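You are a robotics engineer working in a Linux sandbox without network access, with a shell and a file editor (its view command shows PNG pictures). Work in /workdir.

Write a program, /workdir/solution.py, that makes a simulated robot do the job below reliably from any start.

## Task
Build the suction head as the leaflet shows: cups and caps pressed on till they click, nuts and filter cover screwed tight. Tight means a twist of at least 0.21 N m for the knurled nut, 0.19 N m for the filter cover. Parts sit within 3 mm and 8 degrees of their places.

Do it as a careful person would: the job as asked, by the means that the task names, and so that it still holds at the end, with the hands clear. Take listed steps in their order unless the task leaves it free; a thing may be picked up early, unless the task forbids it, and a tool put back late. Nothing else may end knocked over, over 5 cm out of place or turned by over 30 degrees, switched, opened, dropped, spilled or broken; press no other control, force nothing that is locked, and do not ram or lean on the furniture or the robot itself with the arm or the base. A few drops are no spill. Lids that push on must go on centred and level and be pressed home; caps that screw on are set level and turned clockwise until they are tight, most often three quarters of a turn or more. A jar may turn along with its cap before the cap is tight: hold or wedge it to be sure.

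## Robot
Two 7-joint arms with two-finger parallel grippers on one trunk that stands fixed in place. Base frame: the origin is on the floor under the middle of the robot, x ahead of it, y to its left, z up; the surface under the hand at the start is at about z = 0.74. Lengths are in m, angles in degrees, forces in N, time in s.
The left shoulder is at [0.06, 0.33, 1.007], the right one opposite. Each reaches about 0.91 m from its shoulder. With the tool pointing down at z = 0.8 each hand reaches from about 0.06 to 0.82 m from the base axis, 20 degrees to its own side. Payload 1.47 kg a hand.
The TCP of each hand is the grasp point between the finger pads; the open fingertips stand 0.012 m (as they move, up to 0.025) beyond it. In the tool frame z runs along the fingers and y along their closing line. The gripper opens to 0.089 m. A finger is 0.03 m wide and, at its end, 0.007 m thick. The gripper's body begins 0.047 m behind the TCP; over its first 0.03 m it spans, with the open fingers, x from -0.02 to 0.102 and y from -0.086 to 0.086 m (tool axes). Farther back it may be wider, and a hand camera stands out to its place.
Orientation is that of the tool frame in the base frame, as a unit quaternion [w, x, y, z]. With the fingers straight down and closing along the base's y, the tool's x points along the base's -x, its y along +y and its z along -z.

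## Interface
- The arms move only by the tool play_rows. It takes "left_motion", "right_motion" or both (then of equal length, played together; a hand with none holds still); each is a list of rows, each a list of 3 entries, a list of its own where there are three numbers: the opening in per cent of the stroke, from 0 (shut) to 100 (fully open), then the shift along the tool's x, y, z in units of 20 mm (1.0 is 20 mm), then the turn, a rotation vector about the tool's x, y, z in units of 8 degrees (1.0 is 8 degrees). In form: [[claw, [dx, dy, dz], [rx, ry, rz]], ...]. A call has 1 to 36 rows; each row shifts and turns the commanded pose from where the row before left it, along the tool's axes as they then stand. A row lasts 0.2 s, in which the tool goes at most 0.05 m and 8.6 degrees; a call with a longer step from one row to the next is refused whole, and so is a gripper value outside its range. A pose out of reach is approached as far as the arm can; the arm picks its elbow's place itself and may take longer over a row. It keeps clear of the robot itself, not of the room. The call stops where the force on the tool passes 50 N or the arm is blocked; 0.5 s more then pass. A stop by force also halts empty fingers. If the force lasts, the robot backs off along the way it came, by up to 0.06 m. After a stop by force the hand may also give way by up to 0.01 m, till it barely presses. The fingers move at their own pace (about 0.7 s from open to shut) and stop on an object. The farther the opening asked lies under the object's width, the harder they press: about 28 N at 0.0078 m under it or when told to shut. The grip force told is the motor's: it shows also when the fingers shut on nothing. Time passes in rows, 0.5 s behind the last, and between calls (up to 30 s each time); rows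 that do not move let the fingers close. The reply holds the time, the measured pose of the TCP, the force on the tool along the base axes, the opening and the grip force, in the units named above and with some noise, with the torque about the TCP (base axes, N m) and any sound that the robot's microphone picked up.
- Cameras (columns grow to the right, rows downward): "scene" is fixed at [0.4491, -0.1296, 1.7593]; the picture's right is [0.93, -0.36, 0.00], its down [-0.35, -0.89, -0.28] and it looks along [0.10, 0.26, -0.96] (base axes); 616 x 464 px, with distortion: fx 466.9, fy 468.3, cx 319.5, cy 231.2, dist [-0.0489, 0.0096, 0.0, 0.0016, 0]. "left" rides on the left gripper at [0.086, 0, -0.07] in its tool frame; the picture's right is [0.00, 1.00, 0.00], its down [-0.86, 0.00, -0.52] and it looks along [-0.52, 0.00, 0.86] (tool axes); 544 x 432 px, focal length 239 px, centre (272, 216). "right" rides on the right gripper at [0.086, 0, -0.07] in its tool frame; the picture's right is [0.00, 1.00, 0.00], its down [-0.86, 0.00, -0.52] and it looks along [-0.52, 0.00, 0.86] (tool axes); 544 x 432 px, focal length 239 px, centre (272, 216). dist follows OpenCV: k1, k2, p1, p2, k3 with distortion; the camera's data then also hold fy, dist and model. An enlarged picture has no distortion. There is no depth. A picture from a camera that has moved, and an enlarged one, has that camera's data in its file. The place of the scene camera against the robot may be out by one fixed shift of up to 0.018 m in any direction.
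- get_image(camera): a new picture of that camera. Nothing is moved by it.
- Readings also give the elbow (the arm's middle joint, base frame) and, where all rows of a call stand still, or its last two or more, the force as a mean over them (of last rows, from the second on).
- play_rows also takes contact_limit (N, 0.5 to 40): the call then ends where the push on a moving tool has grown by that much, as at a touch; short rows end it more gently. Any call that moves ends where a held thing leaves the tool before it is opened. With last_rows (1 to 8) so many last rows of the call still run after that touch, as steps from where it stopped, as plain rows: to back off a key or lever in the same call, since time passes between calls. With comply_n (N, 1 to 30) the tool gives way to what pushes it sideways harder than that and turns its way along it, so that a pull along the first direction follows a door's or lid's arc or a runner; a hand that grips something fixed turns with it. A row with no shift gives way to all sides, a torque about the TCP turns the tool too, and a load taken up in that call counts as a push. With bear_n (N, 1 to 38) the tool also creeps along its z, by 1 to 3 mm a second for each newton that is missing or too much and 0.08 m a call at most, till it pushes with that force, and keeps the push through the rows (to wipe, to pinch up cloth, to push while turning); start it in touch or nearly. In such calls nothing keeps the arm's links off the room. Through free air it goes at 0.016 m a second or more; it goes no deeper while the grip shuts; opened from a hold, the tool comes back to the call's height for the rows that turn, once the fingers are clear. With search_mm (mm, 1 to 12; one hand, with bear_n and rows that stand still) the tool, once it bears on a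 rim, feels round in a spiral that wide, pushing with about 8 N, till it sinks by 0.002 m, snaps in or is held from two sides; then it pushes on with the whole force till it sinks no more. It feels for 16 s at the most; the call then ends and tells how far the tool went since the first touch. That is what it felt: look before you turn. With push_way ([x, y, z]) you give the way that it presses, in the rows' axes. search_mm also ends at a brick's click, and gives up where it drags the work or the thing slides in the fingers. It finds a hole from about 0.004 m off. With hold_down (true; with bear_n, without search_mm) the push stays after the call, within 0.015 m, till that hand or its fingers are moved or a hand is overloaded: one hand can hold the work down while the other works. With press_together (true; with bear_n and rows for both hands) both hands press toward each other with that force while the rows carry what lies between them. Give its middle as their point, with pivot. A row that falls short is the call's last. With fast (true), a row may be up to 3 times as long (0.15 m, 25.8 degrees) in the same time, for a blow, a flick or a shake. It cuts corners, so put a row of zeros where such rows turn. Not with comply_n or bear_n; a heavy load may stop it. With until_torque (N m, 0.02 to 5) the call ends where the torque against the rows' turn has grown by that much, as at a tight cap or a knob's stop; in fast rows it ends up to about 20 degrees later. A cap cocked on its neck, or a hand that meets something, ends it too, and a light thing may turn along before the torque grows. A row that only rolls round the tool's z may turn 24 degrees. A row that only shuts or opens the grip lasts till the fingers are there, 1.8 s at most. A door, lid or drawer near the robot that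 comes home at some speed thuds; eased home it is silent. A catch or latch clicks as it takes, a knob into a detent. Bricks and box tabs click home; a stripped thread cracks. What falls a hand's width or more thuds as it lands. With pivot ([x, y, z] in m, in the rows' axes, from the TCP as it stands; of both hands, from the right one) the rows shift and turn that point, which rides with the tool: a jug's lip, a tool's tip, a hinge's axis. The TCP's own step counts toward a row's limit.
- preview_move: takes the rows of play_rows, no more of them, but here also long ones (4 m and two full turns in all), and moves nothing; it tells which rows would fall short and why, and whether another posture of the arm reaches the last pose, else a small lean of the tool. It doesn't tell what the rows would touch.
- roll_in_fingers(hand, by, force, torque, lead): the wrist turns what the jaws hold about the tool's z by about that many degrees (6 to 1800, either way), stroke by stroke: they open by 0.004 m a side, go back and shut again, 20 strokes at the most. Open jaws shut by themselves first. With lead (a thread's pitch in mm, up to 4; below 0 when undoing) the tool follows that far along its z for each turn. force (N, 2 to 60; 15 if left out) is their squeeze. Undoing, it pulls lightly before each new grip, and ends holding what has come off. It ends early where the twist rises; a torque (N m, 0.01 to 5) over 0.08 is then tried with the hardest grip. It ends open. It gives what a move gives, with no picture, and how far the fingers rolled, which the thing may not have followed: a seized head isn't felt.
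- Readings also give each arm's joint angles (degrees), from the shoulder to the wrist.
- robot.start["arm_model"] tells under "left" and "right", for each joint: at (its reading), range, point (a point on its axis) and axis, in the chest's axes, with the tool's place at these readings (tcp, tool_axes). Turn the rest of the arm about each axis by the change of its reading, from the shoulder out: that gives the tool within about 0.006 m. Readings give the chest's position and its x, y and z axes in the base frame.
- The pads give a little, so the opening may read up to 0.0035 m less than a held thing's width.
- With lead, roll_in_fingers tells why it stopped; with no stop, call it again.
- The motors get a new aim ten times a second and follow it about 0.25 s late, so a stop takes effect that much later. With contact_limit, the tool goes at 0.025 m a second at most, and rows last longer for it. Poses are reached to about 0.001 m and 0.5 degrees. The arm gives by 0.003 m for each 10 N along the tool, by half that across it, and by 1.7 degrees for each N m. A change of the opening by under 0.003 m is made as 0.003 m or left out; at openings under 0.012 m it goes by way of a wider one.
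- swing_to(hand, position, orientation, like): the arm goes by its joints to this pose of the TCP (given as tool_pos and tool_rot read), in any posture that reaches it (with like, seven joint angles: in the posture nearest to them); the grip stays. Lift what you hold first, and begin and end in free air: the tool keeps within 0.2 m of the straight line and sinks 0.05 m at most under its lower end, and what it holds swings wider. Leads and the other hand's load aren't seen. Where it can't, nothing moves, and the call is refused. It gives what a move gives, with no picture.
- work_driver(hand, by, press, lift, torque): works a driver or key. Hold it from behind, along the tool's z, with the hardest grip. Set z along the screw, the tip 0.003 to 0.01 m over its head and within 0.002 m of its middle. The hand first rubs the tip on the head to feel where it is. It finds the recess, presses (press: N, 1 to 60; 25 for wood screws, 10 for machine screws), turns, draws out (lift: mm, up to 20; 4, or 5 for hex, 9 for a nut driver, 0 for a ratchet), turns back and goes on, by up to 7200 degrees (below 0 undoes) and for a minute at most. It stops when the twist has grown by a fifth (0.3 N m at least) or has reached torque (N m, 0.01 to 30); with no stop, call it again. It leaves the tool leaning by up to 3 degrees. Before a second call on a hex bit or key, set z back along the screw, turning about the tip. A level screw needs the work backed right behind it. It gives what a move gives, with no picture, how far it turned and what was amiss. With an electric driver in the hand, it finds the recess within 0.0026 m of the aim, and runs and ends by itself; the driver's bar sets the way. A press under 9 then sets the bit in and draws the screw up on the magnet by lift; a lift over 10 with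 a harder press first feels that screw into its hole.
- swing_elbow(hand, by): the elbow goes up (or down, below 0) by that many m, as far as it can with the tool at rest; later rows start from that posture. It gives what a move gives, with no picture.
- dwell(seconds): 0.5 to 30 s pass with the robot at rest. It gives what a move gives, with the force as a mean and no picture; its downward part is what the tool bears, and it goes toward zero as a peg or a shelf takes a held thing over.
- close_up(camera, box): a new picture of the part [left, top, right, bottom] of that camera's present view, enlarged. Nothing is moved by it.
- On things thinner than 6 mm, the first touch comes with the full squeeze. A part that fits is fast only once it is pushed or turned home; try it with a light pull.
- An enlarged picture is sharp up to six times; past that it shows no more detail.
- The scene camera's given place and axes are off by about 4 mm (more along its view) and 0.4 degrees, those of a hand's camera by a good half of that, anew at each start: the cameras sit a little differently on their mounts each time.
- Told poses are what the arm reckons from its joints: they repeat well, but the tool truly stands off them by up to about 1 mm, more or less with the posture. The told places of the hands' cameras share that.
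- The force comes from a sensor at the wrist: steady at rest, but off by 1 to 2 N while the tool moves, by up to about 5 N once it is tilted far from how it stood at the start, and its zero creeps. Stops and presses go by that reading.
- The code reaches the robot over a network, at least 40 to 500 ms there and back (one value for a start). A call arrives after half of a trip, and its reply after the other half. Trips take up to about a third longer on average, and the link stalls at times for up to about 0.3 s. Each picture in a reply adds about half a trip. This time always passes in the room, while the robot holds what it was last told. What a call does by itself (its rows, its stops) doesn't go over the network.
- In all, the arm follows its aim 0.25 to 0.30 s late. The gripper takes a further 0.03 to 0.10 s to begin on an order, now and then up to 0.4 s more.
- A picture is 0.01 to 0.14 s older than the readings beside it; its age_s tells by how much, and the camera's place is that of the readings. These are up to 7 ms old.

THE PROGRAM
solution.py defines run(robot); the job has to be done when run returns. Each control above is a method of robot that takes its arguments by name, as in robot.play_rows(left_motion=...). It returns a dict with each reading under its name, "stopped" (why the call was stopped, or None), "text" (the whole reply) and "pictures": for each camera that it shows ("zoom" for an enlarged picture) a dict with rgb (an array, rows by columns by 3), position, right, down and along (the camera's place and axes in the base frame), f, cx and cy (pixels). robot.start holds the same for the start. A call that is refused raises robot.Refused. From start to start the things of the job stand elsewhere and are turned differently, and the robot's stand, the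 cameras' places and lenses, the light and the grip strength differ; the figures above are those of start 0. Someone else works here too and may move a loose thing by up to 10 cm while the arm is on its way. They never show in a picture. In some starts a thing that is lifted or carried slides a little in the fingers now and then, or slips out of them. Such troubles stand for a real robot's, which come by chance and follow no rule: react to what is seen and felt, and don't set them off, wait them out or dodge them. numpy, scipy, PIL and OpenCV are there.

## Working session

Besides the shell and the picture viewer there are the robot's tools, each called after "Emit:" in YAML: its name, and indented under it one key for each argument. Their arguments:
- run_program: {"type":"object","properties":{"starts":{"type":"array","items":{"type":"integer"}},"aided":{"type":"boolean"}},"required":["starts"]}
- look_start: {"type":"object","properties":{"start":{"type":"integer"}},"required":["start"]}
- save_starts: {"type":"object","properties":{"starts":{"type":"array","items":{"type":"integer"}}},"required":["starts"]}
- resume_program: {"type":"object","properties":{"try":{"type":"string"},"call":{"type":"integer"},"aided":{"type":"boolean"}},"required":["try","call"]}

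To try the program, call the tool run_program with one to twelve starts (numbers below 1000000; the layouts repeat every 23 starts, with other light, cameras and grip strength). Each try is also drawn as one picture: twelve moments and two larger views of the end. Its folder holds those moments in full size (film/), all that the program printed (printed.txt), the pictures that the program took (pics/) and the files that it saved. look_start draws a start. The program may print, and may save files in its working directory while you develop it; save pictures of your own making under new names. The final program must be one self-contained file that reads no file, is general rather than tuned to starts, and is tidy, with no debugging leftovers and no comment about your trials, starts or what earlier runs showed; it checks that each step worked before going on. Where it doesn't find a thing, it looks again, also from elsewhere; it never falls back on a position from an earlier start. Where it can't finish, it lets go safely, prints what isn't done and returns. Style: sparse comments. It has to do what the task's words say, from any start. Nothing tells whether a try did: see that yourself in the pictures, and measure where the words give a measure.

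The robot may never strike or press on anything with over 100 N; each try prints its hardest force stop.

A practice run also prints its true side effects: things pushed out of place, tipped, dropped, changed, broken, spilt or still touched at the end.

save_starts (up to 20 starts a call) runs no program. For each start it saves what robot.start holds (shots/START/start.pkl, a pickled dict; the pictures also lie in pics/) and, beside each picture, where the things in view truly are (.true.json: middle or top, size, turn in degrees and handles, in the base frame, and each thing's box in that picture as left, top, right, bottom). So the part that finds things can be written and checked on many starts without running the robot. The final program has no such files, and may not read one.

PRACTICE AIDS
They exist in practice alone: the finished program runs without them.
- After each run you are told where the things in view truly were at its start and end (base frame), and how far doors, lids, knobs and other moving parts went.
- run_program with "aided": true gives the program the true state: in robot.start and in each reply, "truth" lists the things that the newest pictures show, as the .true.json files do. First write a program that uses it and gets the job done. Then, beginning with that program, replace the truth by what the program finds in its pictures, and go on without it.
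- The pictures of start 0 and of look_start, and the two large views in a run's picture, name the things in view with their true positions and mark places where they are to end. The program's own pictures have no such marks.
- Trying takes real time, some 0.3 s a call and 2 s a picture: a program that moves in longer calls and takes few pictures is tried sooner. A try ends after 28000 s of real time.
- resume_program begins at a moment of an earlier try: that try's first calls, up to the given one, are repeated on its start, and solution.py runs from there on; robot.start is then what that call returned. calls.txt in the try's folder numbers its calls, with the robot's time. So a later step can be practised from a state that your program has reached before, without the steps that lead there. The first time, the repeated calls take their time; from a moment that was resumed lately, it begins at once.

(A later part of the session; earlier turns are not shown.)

```bash
cd /workdir && ls && wc -l src/* && cat mk.sh && cat src/a_head.py
```

```text
ba0.py
bias.py
cal4.pkl
cal8.pkl
col.py
core.py
covfit.py
dbg.py
drops.py
e1.py
e2.py
e3.py
e4.py
e5.py
e6.py
ed.py
geo0.py
h_drop.py
h_drop2.py
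held.py
lg.sh
lg2.sh
lib0.py
m0.txt
m1.txt
mk.sh
mock.py
mont.py
only_survey.py
ov.py
pick.py
pics
plates.pkl
plates.py
prof.py
r_new.txt
r_old.txt
recal.py
rep.py
runs
shots
show_held.py
sol_013.py
solution.py
src
src_012
src_013
src_019
src_021
src_022
src_023
src_024
start0
t1.py
t2.py
t3.py
t4.py
t5.py
t6.py
t7.py
t8.py
t_all.py
t_cap.py
t_cap2.py
t_cap3.py
t_cov.py
t_dbg.py
t_drift.py
t_edge.py
t_nut.py
t_one.py
t_pl.py
t_reg.py
t_rel.py
t_ring.py
t_ring2.py
t_share.py
t_slide.py
t_slide2.py
t_vis.py
truth.py
view
  220 src/a_head.py
  366 src/b_vision.py
  211 src/c_arm.py
  346 src/d_plan.py
  517 src/e_job.py
   53 src/z_dev.py
 1713 total
cd /workdir; cat src/a_head.py src/b_vision.py src/c_arm.py src/d_plan.py src/e_job.py > core.py
if [ "$1" = final ]; then grep -vE '^\s*(note|L)\(' core.py > solution.py; else cat core.py src/z_dev.py $1 > solution.py; fi; python -c "import ast;ast.parse(open('solution.py').read())"
"""Builds the suction head: stop bar, nuts, caps, spacer rings, cups, air filter, filter cover."""
import itertools
from dataclasses import dataclass, replace
from functools import cached_property, lru_cache

import cv2
import numpy as np
from scipy import ndimage
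from scipy.optimize import least_squares
from scipy.spatial.transform import Rotation

TABLE = 0.74
UP = np.array([0.0, 0.0, 1.0])
STROKE = 0.0888
FINGERTIP = 0.025
CAMERA = np.array([0.086, 0.0, -0.07])
CAMERA_AXES = np.array([[0, -0.8557, -0.5175], [1, 0, 0], [0, -0.5175, 0.8557]])

# The manifold plate, measured from the middle of its six nipples; heights are in the base frame.
NIPPLES = np.array([(x, y) for y in (0, 0.06, -0.06) for x in (0.03, -0.03)])
STUDS = np.array([(0.034, 0.12), (-0.034, 0.12)])
PIN = np.array([0.0, -0.14])
PLATE_LOW, PLATE_HIGH = np.array([-0.054, -0.1875]), np.array([0.054, 0.139])
PLATE_TOP = 0.778
NIPPLE_TIP = 0.8055
PIN_TIP = 0.809


class Retry(Exception):
    """A step went wrong in a way that a fresh look and another go may mend."""


class GiveUp(Exception):
    """The job cannot be finished."""


def about(axis, degrees):
    return Rotation.from_euler(axis, degrees, degrees=True).as_matrix()


@lru_cache(maxsize=4096)
def facing(yaw, lean=0):
    """Tool pointing down, camera on the -x side at yaw 0; a positive lean raises the camera."""
    return about('z', yaw) @ np.diag([-1.0, 1, -1]) @ about('y', lean)


def bearing(v):
    return float(np.degrees(np.arctan2(v[1], v[0])))


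def angle_between(a, b):
    return float(np.degrees(np.arccos(np.clip((np.trace(a.T @ b) - 1) / 2, -1, 1))))


def norm(v):
    return np.linalg.norm(v, axis=-1)


def grid(*axes):
    return np.array(list(itertools.product(*axes)), float)


def revolve(profile, n=32):
    a = np.arange(n) * 2 * np.pi / n
    return np.vstack([np.c_[r * np.cos(a), r * np.sin(a), np.full(n, z)] for r, z in profile])


@dataclass(eq=False)
class Kind:
    name: str
    count: int
    width: float
    height: float
    hue: tuple              # range of the colour's direction from that of the table, degrees
    strength: tuple         # range of its distance from that of the table
    hold_at: float          # height of the fingertips over the part's underside
    outer: np.ndarray
    body: np.ndarray = None     # what has the colour, if not all of it
    pale: bool = False      # its shaded half may blend into the table
    sided: bool = False
    screws: bool = False
    gives: float = 0.004    # how far the full grip may close under its width
    lies_at: float = 90.0   # tilt of its axis when it is on its side


PALE = dict(hue=(95, 175), strength=(0.13, 0.55))
BRASS = dict(hue=(-180, -60), strength=(0.22, 9))
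COLLAR = revolve([(0.008, -0.0085), (0.008, -0.0025)])
KNURL = revolve([(0.014, -0.0025), (0.014, 0.0085)])
BAND = revolve([(0.023, -0.0265), (0.023, -0.0125)])
BOWL = revolve([(0.0209, -0.0125), (0.0209, 0.0227), (0.017, 0.0265)])
BAR = Kind('stop bar', 1, 0.024, 0.016, (165, 240), (0.3, 9), 0.002,
           grid((-0.053, 0.053), (-0.012, 0.012), (-0.008, 0.008)))
NUT = Kind('knurled nut', 2, 0.028, 0.017, (-66, -8), (0.24, 9), 0.004,
           np.vstack([COLLAR, KNURL]), KNURL, sided=True, screws=True)
CAP = Kind('blanking cap', 2, 0.017, 0.027, (-8, 45), (0.38, 9), 0.010,
           revolve([(0.0085, -0.0135), (0.0085, 0.0115), (0.0065, 0.0135)]), sided=True)
RING = Kind('spacer ring', 4, 0.020, 0.012, hold_at=0.002, pale=True, **PALE,
            outer=revolve([(0.01, -0.006), (0.01, 0.006)]))
CUP = Kind('suction cup', 4, 0.034, 0.034, (105, 165), (0.58, 9), 0.009,
           revolve([(0.009, -0.017), (0.0144, -0.0017), (0.017, 0.017)]), sided=True, gives=0.022, lies_at=80)
FILTER = Kind('air filter', 1, 0.023, 0.034, (-120, -66), (0.35, 9), 0.015,
              revolve([(0.0115, -0.017), (0.0115, 0.017)]))
COVER = Kind('filter cover', 1, 0.046, 0.053, hold_at=0.020, pale=True, sided=True, screws=True, gives=0.009, **PALE,
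             outer=np.vstack([BAND, BOWL]), lies_at=93)
KINDS = (BAR, NUT, CAP, RING, CUP, FILTER, COVER)


@dataclass(eq=False)
class Part:
    kind: Kind
    centre: np.ndarray
    frame: np.ndarray       # z along the part's axis, x along the bar
    doubt: float = 0.0
    propped: bool = False   # leaning on something

    def points(self, model=None):
        return self.centre + (self.kind.outer if model is None else model) @ self.frame.T

    def moved(self, p, R):
        return replace(self, centre=p + R @ self.centre, frame=R @ self.frame)

    def seen_from(self, p, R):
        return self.moved(-R.T @ p, R.T)

    @property
    def lying(self):
        return abs(self.frame[2, 2]) < 0.7

    @property
    def ready(self):
        return not self.lying and (self.frame[2, 2] > 0 or not self.kind.sided)

    @property
    def astray(self):
        return self.propped or self.bottom > TABLE + 0.01

    @property
    def bottom(self):
        return self.points()[:, 2].min()

    def posts(self):
        """Upright cylinders (x, y, radius, top) that cover the part."""
        top, r = self.points()[:, 2].max(), self.kind.width / 2
        if self.kind is BAR:
            line, r = np.outer(np.linspace(-0.046, 0.046, 9), self.frame[:, 0]), r + 0.0015
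        elif self.lying:
            line = np.outer(np.array([-1, 0, 1]) * max(self.kind.height / 2 - r / 2, 0), self.frame[:, 2])
            r += 0.001
        else:
            line = np.zeros((1, 3))
        return [(x, y, r, top) for x, y, _ in self.centre + line]


def resting(kind, xy, yaw, tip, floor):
    """A part on a level surface, tipped over by that many degrees."""
    frame = about('z', yaw) @ about('x' if kind is BAR else 'y', tip)
    return Part(kind, np.array([xy[0], xy[1], floor - (kind.outer @ frame[2]).min()]), frame)


@dataclass
class Plate:
    xy: np.ndarray
    yaw: float

    @cached_property
    def frame(self):
        return about('z', self.yaw)

    def at(self, local, z):
        xy = self.xy + np.asarray(local) @ self.frame[:2, :2].T
        return np.concatenate([xy, np.full(xy.shape[:-1] + (1,), z)], axis=-1)

    def beyond(self, points):
        """Level way from the plate's edge out to the points."""
        local = (points[..., :2] - self.xy) @ self.frame[:2, :2]
        return (local - local.clip(PLATE_LOW, PLATE_HIGH)) @ self.frame[:, :2].T

    def outside(self, points):
        return norm(self.beyond(points))

    def face(self, inset=0.0):
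        return self.at(grid(*zip(PLATE_LOW + inset, PLATE_HIGH - inset)), PLATE_TOP)

    def block(self):
        return np.vstack([self.face(), self.face() - 0.015 * UP])

    def boss(self):
        return self.at(PIN, 0) + revolve([(0.018, PLATE_TOP), (0.018, 0.787)])

    def foot(self):
        corners = grid((-0.018, 0.018), PLATE_LOW[1] + np.array([-0.004, 0.03]))
        return np.vstack([self.at(corners, TABLE), self.at(corners, 0.76)])

    def pins(self):
        shape = revolve([(0.0105, PLATE_TOP), (0.0105, 0.784), (0.005, PIN_TIP)], 8)
        return [self.at(xy, 0) + shape for xy in (*NIPPLES, *STUDS, PIN)]


@dataclass
class Leaflet:
    ends: np.ndarray        # of its lower edge, right to left

    @cached_property
    def axes(self):
        along = (self.ends[1] - self.ends[0]) / norm(self.ends[1] - self.ends[0])
        return along, np.cross(along, UP)

    def distance(self, points):
        along, back = self.axes
        d = points - self.ends[0]
        side = np.maximum(-d @ along, (points - self.ends[1]) @ along)
        front = d[:, 2] * np.sin(np.radians(25)) - d @ back * np.cos(np.radians(25))
        return np.hypot(np.maximum(side, 0), np.maximum(front, 0))

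    def sheet(self):
        return np.vstack([self.ends, self.ends + 0.12 * self.axes[1] + 0.17 * UP,
                          self.ends + 0.2 * self.axes[1]])
```

```bash
cd /workdir && cat src/b_vision.py
```

```text
# ---------------------------------------------------------------- seeing

WAYS = np.array([(np.cos(a), np.sin(a)) for a in np.arange(32) * np.pi / 16])


def finger_boxes(gap):
    tip = FINGERTIP - 0.013 * (max(gap - 0.025, 0) / 0.064) ** 2
    y = gap / 2
    for s in (-1, 1):
        yield grid((-0.015, 0.015), (s * y, s * (y + 0.007)), (tip - 0.014, tip))
        yield grid((-0.015, 0.015), (s * y, s * (y + 0.0135)), (tip - 0.04, tip - 0.014))
        yield np.vstack([grid((-0.02, 0.02), (s * y, s * (y + 0.022)), (tip - 0.034,)),
                         grid((-0.02, 0.02), (0, s * (y + 0.05)), (-0.05,))])


class Camera:
    """A hand camera: the error of its mount and the colour that the table has in it."""

    def __init__(self):
        self.mount = np.zeros(6)
        self.slack = 0.006
        self.wood = None


class View:
    def __init__(self, picture, camera, tool, gap):
        self.picture, self.camera, self.tool, self.gap = picture, camera, tool, gap
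        self.f = float(picture['f'])
        self.middle = np.array([picture['cx'], picture['cy']]) - 0.5
        self.shape = picture['rgb'].shape[:2]
        self.pixel = max(1.0, self.f / 400)
        self.remount(camera.mount)

    def remount(self, mount):
        """Places the camera by the tool's pose, so that what is seen and where the hand goes agree."""
        p, R = self.tool
        self.position = p + R @ (CAMERA + mount[3:])
        self.axes = R @ CAMERA_AXES @ Rotation.from_rotvec(mount[:3]).as_matrix()

    def project(self, points):
        d = (points - self.position) @ self.axes
        return self.middle + self.f * d[..., :2] / np.maximum(d[..., 2:], 0.01)

    def hit(self, uv, z):
        d = ((uv - self.middle) / self.f) @ self.axes[:, :2].T + self.axes[:, 2]
        return self.position + d * (z - self.position[2]) / np.minimum(d[..., 2:], -0.01)

    def scale(self, point):
        """Metres per pixel at that point."""
        return max((point - self.position) @ self.axes[:, 2], 0.01) / self.f

    def sample(self, image, points, outside=0):
        u, v = np.moveaxis(np.rint(self.project(points)).astype(int), -1, 0)
        h, w = self.shape
        inside = (u >= 0) & (u < w) & (v >= 0) & (v < h)
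        return np.where(inside, image[v.clip(0, h - 1), u.clip(0, w - 1)], outside)

    def cover(self, solids, grow=0.0):
        """Mask of the convex hulls of these point sets, each widened by `grow` metres."""
        mask = np.zeros(self.shape, np.uint8)
        for points in solids:
            hull = cv2.convexHull(np.rint(self.project(points).clip(-9000, 9000)).astype(np.int32))
            cv2.fillConvexPoly(mask, hull, 1)
            width = int(2 * grow / self.scale(points.mean(0)))
            if width:
                cv2.polylines(mask, [hull], True, 1, min(width, 250))
        return mask > 0

    @cached_property
    def logs(self):
        smooth = cv2.GaussianBlur(self.picture['rgb'].astype(np.float32), (0, 0), 0.6 * self.pixel)
        r, g, b = np.moveaxis(np.log(smooth + 5), -1, 0)
        return np.dstack([r - g, b - g, g])

    def table_colour(self):
        return np.median(self.logs[~self.fingers()], axis=0)

    @cached_property
    def tint(self):
        d = self.logs - self.camera.wood
        return np.degrees(np.arctan2(d[..., 1], d[..., 0])), np.hypot(d[..., 0], d[..., 1])

    def coloured(self, hue, strength):
        h, s = self.tint
        return ((h - hue[0]) % 360 < hue[1] - hue[0]) & (s > strength[0]) & (s < strength[1])

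    def fingers(self):
        p, R = self.tool
        return self.cover([p + box @ R.T for box in finger_boxes(self.gap)], self.camera.slack)

    def blobs(self, mask, least):
        """Pixel coordinates of each patch of at least that area, largest first."""
        size = int(2 * self.pixel)
        mask = cv2.morphologyEx(mask.astype(np.uint8), cv2.MORPH_OPEN, np.ones((size | 1,) * 2, np.uint8)) \
            if self.pixel > 1 else mask.astype(np.uint8)
        n, labels, stats, _ = cv2.connectedComponentsWithStats(mask)
        order = sorted((i for i in range(1, n) if stats[i, 4] >= least), key=lambda i: -stats[i, 4])
        return [np.argwhere(labels == i)[:, ::-1].astype(float) for i in order]


class Outline:
    """How far a patch reaches in each direction, and where that is its own edge, not a hidden one."""

    def __init__(self, view, pixels, hidden):
        self.view, self.hidden = view, hidden
        hull = cv2.convexHull(pixels.astype(np.float32))[:, 0]
        reach = hull @ WAYS.T
        self.reach = reach.max(0) + 0.5
        self.middle, self.area = pixels.mean(0), len(pixels)
        hidden = cv2.dilate(np.pad(hidden, 1, constant_values=True).astype(np.uint8),
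                            np.ones((int(4 * view.pixel) | 1,) * 2, np.uint8))
        u, v = hull[reach.argmax(0)].astype(int).T
        self.free = hidden[v + 1, u + 1] == 0

    def misfit(self, part, swell=0.0):
        def reach(points):
            return (self.view.project(points) @ WAYS.T).max(0) + swell

        points = part.points(part.kind.body)
        inner = outer = reach(points)
        if part.kind is COVER and part.lying:       # the rim of its clear bowl hardly shows
            points = part.points(np.vstack([BAND, 0.82 * BOWL]))
        if part.kind.pale:
            inner = reach(points[points[:, 2] > part.centre[2] - 0.001])
        inner = np.where(self.free, inner, -np.inf)
        slack = np.minimum(outer - self.reach, 8) * self.free
        return np.clip(self.reach, inner, outer) - self.reach + 0.05 * slack

    def fit(self, make, start):
        """The best part from make(parameters); its doubt is the misfit that is left, in metres."""
        blur = self.view.pixel

        def residuals(x):
            return np.append(self.misfit(make(x[:-1]), x[-1]), 1.5 * x[-1])

        x = least_squares(residuals, np.append(start, 0.0), loss='soft_l1', f_scale=blur, x_scale='jac',
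                          max_nfev=25, ftol=1e-3).x
        part = make(x[:-1])
        part.doubt = np.sqrt((residuals(x) ** 2).sum() / max(self.free.sum(), 1)) * self.view.scale(part.centre)
        return part


def is_belied(outline, part):
    """Whether the inside of the outline speaks against this pose of the part."""
    view = outline.view
    slant = part.frame[:, 2] @ (view.position - part.centre) / norm(view.position - part.centre)
    end = np.sign(slant) * part.kind.height / 2

    def on_end(*radii):
        return part.points(revolve([(radius, end) for radius in radii], 16))

    if part.kind is CAP and abs(slant) > 0.35:      # only its mouth has a dark bore
        red = view.logs[..., 0] + view.logs[..., 2]
        bore, rim = np.percentile(view.sample(red, on_end(0.0015, 0.0032)), 20), np.median(view.sample(red, on_end(0.0062)))
        return (bore < rim - 0.31) == (slant > 0)
    if part.kind is NUT:                            # its brass collar shows, unless the knurl hides it
        knurl, collar = view.cover([part.points(KNURL)]), view.cover([part.points(COLLAR)])
        wrong = view.coloured(**BRASS) ^ (collar if slant < 0 else collar & ~knurl)
        return wrong[knurl | collar].mean() > 0.14
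    if part.kind is COVER:                          # its band is black
        band = view.cover([part.points(BAND)]) & ~view.cover([part.points(BOWL)]) & ~view.fingers()
        return band.sum() > 100 and np.percentile(view.logs[band, 2], 20) > view.camera.wood[2] - 0.45
    if part.kind is RING and not part.lying:        # its top is evenly lit
        points = on_end(0.0078)
        light = view.sample(view.logs[..., 2], points)[~view.sample(outline.hidden, points, True)]
        return len(light) > 4 and np.ptp(np.percentile(light, (15, 90))) > 0.65
    return False


def identify(outline, kind, floor):
    """The resting pose of this kind of part that explains the outline, or None."""
    view = outline.view
    middle = view.hit(outline.middle, floor + kind.height / 2)
    scale = view.scale(middle)
    span = (outline.reach[:16] + outline.reach[16:]) * scale
    size = norm(np.ptp(kind.outer, axis=0))
    if outline.free.sum() < 11 or not 0.3 * size < span.max() < 1.5 * size:
        return None

    def posed(tip, yaw=None):
        if yaw is None:
            return outline.fit(lambda x: resting(kind, x, 0, tip, floor), middle[:2])
        return outline.fit(lambda x: resting(kind, x[:2], x[2], tip, floor), [*middle[:2], yaw])

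    long_way = bearing(view.hit(outline.middle + 5 * WAYS[span.argmax()], middle[2]) - middle)
    limit = 0.0005 + 0.6 * scale
    if kind is BAR:
        found = [posed(0, long_way), posed(90, long_way)]
    else:
        found = [posed(0)]
        if kind.sided:
            found.append(posed(180))
        if kind is CAP or found[0].doubt > 0.6 * limit or is_belied(outline, found[0]):
            turns = (0, 180) if kind is CAP else (0, 90, 180, 270) if kind.sided else (0, 45, 90, 135)
            found += [posed(kind.lies_at, long_way + turn) for turn in turns]
    found = [part for part in found if part.doubt < limit and not is_belied(outline, part)]
    if not found:
        return None
    best = min(found, key=lambda p: p.doubt + (0 if p.ready or kind is CAP else 0.3 * limit))
    footprint = np.minimum(*(np.ptp(view.project(best.points()), axis=0),) * 2).prod()
    if outline.area < 0.12 * footprint:
        return None
    best.doubt += scale * (0.3 + 3 * (1 - outline.free.mean()))
    return best


def find_plate(views):
    """A first guess at the plate from its brass nipples and its longer end."""
    spots = []
    for view in views:
        for pixels in view.blobs(view.coloured((-120, -50), (0.3, 9)) & ~view.fingers(), 12):
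            point = view.hit(pixels.mean(0), PLATE_TOP + 0.01)
            if len(pixels) * view.scale(point) ** 2 < 0.0008:
                spots.append(point[:2])
    spots = np.array(spots).reshape(-1, 2)
    marks = np.vstack([NIPPLES, PIN])
    ends = grid((-0.04, -0.02, 0.02, 0.04), (-0.172, -0.16, 0.16, 0.172))
    metal = [view.coloured(**PALE) & ~view.fingers() for view in views]
    best, most = None, 5.0
    for a, b in itertools.permutations(spots, 2):
        if abs(norm(b - a) - 0.12) > 0.012:
            continue
        yaw = bearing(b - a) - 90
        for side in (0.03, -0.03):
            plate = Plate((a + b) / 2 + side * about('z', yaw)[:2, 0], yaw)
            off = norm(plate.at(marks, 0)[:, None, :2] - spots).min(1)
            shows = np.any([v.sample(m, plate.at(ends, PLATE_TOP)) for v, m in zip(views, metal)], axis=0)
            score = np.clip(1.2 - off / 0.015, 0, 1).sum() - 3 * np.mean(shows * np.sign(ends[:, 1]))
            if score > most:
                best, most = plate, score
    return best


def find_bores(view, plate):
    """(nipple number, pixel) of each dark bore that shows inside its brass rim."""
    brass = view.coloured((-120, -45), (0.22, 9))
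    tips = plate.at(NIPPLES, NIPPLE_TIP)
    found = []
    for pixels in view.blobs(ndimage.binary_fill_holes(brass) & ~brass, 12):
        point = view.hit(pixels.mean(0), NIPPLE_TIP)
        across = 2 * np.sqrt(len(pixels) / np.pi) * view.scale(point)
        spread = np.linalg.eigvalsh(np.cov(pixels.T))
        compact = len(pixels) / (4 * np.pi * np.sqrt(spread.prod()) + 1e-9)
        i = norm(tips - point).argmin()
        if norm(tips[i] - point) < 0.016 and 0.003 < across < 0.006 and compact > 0.93 and spread[0] > 0.3 * spread[1]:
            found.append((i, pixels.mean(0)))
    return found


def calibrate(sightings, plate):
    """Camera mount, plate and typical error in pixels from (view, bores) taken all round the plate."""
    def residuals(x):
        tips = Plate(x[6:8], x[8]).at(NIPPLES, NIPPLE_TIP)
        out = []
        for view, bores in sightings:
            view.remount(x[:6])
            out += [view.project(tips[i]) - uv for i, uv in bores]
        return np.concatenate(out + [x[:3] / 0.004 * 0.3, x[3:6] / 0.003 * 0.3])

    best = least_squares(residuals, [0] * 6 + [*plate.xy, plate.yaw], loss='soft_l1', f_scale=0.5, x_scale='jac')
    return best.x[:6], Plate(best.x[6:8], best.x[8]), np.median(np.abs(best.fun[:-6]))


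def find_leaflet(views, plate):
    """The longest straight edge of paper behind the plate."""
    xs, ys = np.arange(plate.xy[0] + 0.12, 1.15, 0.002), np.arange(-0.6, 0.6, 0.005)
    points = grid(ys, xs, (TABLE,))[:, [1, 0, 2]].reshape(len(ys), len(xs), 3)
    edge = []
    for view in views:
        bright = view.logs[..., 2] > view.camera.wood[2] - 0.5
        paper = view.sample(view.coloured((90, 180), (0.08, 0.45)) & bright & ~view.fingers(), points)
        paper = ndimage.binary_opening(paper, np.ones((3, 3)))
        edge += [points[i, row.argmax()] for i, row in enumerate(paper) if row.any() and not row[0]]
    edge = np.array(edge).reshape(-1, 3)
    best = edge[:0]
    for slope in np.arange(-0.4, 0.4, 0.01):
        offset = edge[:, 0] - slope * edge[:, 1]
        near = np.abs(offset[:, None] - offset) < 0.004
        if len(edge) and near.sum(1).max() > len(best):
            best = edge[near[near.sum(1).argmax()]]
    if len(best) < 30:
        return None
    line = np.polyfit(best[:, 1], best[:, 0], 1)
    ends = np.percentile(best[:, 1], (1, 99)) + (-0.012, 0.012)
    return Leaflet(np.c_[np.polyval(line, ends) - 0.002, ends, [TABLE] * 2])


def relief(view, region):
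    """What stands out by its edges from a smooth surface."""
    slope = ndimage.gaussian_gradient_magnitude(view.logs[..., 2], 0.7 * view.pixel) * view.pixel
    edges = ndimage.binary_closing((slope > 0.04) & region, iterations=2)
    return ndimage.binary_erosion(ndimage.binary_fill_holes(edges), iterations=2)


def find_patches(view, plate, leaflet, fitted, stray):
    """(kind, outline, whether it shows over the plate) of each patch that may be a loose part."""
    slack = view.camera.slack
    known = view.fingers() | view.cover([part.points() for part in fitted], slack + 0.001)
    block = view.cover([plate.block(), plate.foot()], slack)
    face = view.cover([plate.face(0.002)])
    paper = view.cover([leaflet.sheet()] if leaflet else [], slack)
    pins = view.cover(plate.pins(), slack)
    size, least = int(3 * view.pixel) | 1, 20 * view.pixel ** 2
    colours = {kind: ndimage.binary_opening(view.coloured(kind.hue, kind.strength), np.ones((size, size)))
               for kind in (BAR, NUT, CAP, CUP, FILTER)}
    for kind in KINDS:
        others = np.any([mask for k, mask in colours.items() if k is not kind], axis=0)
        barred = known | pins if kind in (NUT, FILTER) else known
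        if kind not in colours:
            barred = known | pins | ndimage.binary_dilation(others, iterations=size)
            if kind is stray:
                bare = face & ~barred & ~view.cover([plate.boss()], slack)
                for pixels in view.blobs(relief(view, bare), 3 * least)[:8]:
                    yield kind, Outline(view, pixels, ~bare), True
            barred = barred | block | paper
        for pixels in view.blobs(view.coloured(kind.hue, kind.strength) & ~barred, least)[:25]:
            u, v = pixels.astype(int).T
            over = face[v, u].mean() > 0.1
            yield kind, Outline(view, pixels, barred | others | pins | (block & ~over)), over


def fit_freely(outlines, kind, guess):
    """The pose of a part, however it leans, from its outlines in several views; or None."""
    def make(x):
        return Part(kind, x[:3], Rotation.from_rotvec(x[3:]).as_matrix(), propped=True)

    def residuals(x):
        return np.concatenate([outline.misfit(make(x)) for outline in outlines])

    turns = (Rotation.from_euler('xyz', (25, 15, 10), degrees=True) * Rotation.create_group('T')).as_rotvec()
    best = min((least_squares(residuals, [*guess, *turn], loss='soft_l1', x_scale=[0.01] * 3 + [1] * 3, max_nfev=40)
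                for turn in turns), key=lambda fit: fit.cost)
    part = make(best.x)
    part.doubt = np.sqrt((best.fun ** 2).sum() / sum(outline.free.sum() for outline in outlines)) \
        * outlines[-1].view.scale(part.centre)
    return part if part.doubt < 0.0012 and TABLE - 0.004 < part.bottom < 0.83 else None


def slide_in_fingers(view, load, lookalikes):
    """How far a held part shows off its place between the fingers, in metres."""
    p, R = view.tool
    hidden = view.fingers() | view.cover(lookalikes, 0.002) | ~view.cover([load.moved(p, R).points()], 0.012)
    patches = view.blobs(view.coloured(load.kind.hue, load.kind.strength) & ~hidden, 200)
    if not patches:
        return 0.0
    outline = Outline(view, patches[0], hidden)
    if load.kind is NUT:        # in the hand's shade only its side keeps its colour
        outline.free &= WAYS[:, 1] < -0.3
    squashed = R * (1, min(1, (view.gap + 0.002) / load.kind.width), 1)
    part = outline.fit(lambda x: load.moved(p + x[0] * R[:, 0], squashed), [0.0])
    return (part.seen_from(p, R).centre - load.centre)[0]


def share_seen(view, part):
    """The share of a part's near side that has the part's colour."""
    kind = part.kind
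    if kind is BAR:
        points = part.points(grid((-0.047, -0.02, 0, 0.02, 0.047), (-0.008, 0, 0.008), (0.008,)))
    else:
        across = np.linspace(-1, 1, 5) * (0.002 if kind is RING else 0.25 * kind.width)
        heights = (-0.022, -0.019, -0.016) if kind is COVER else kind.height * np.array([0.1, 0.25, 0.4])
        near = about('z', bearing(view.position - part.centre))
        points = part.centre + grid(((0.48 if kind is COVER else 0.36) * kind.width,), across, heights) @ near.T
    dark = view.logs[..., 2] < view.camera.wood[2] - 0.8
    return view.sample(dark if kind is COVER else view.coloured(kind.hue, kind.strength), points).mean()
```

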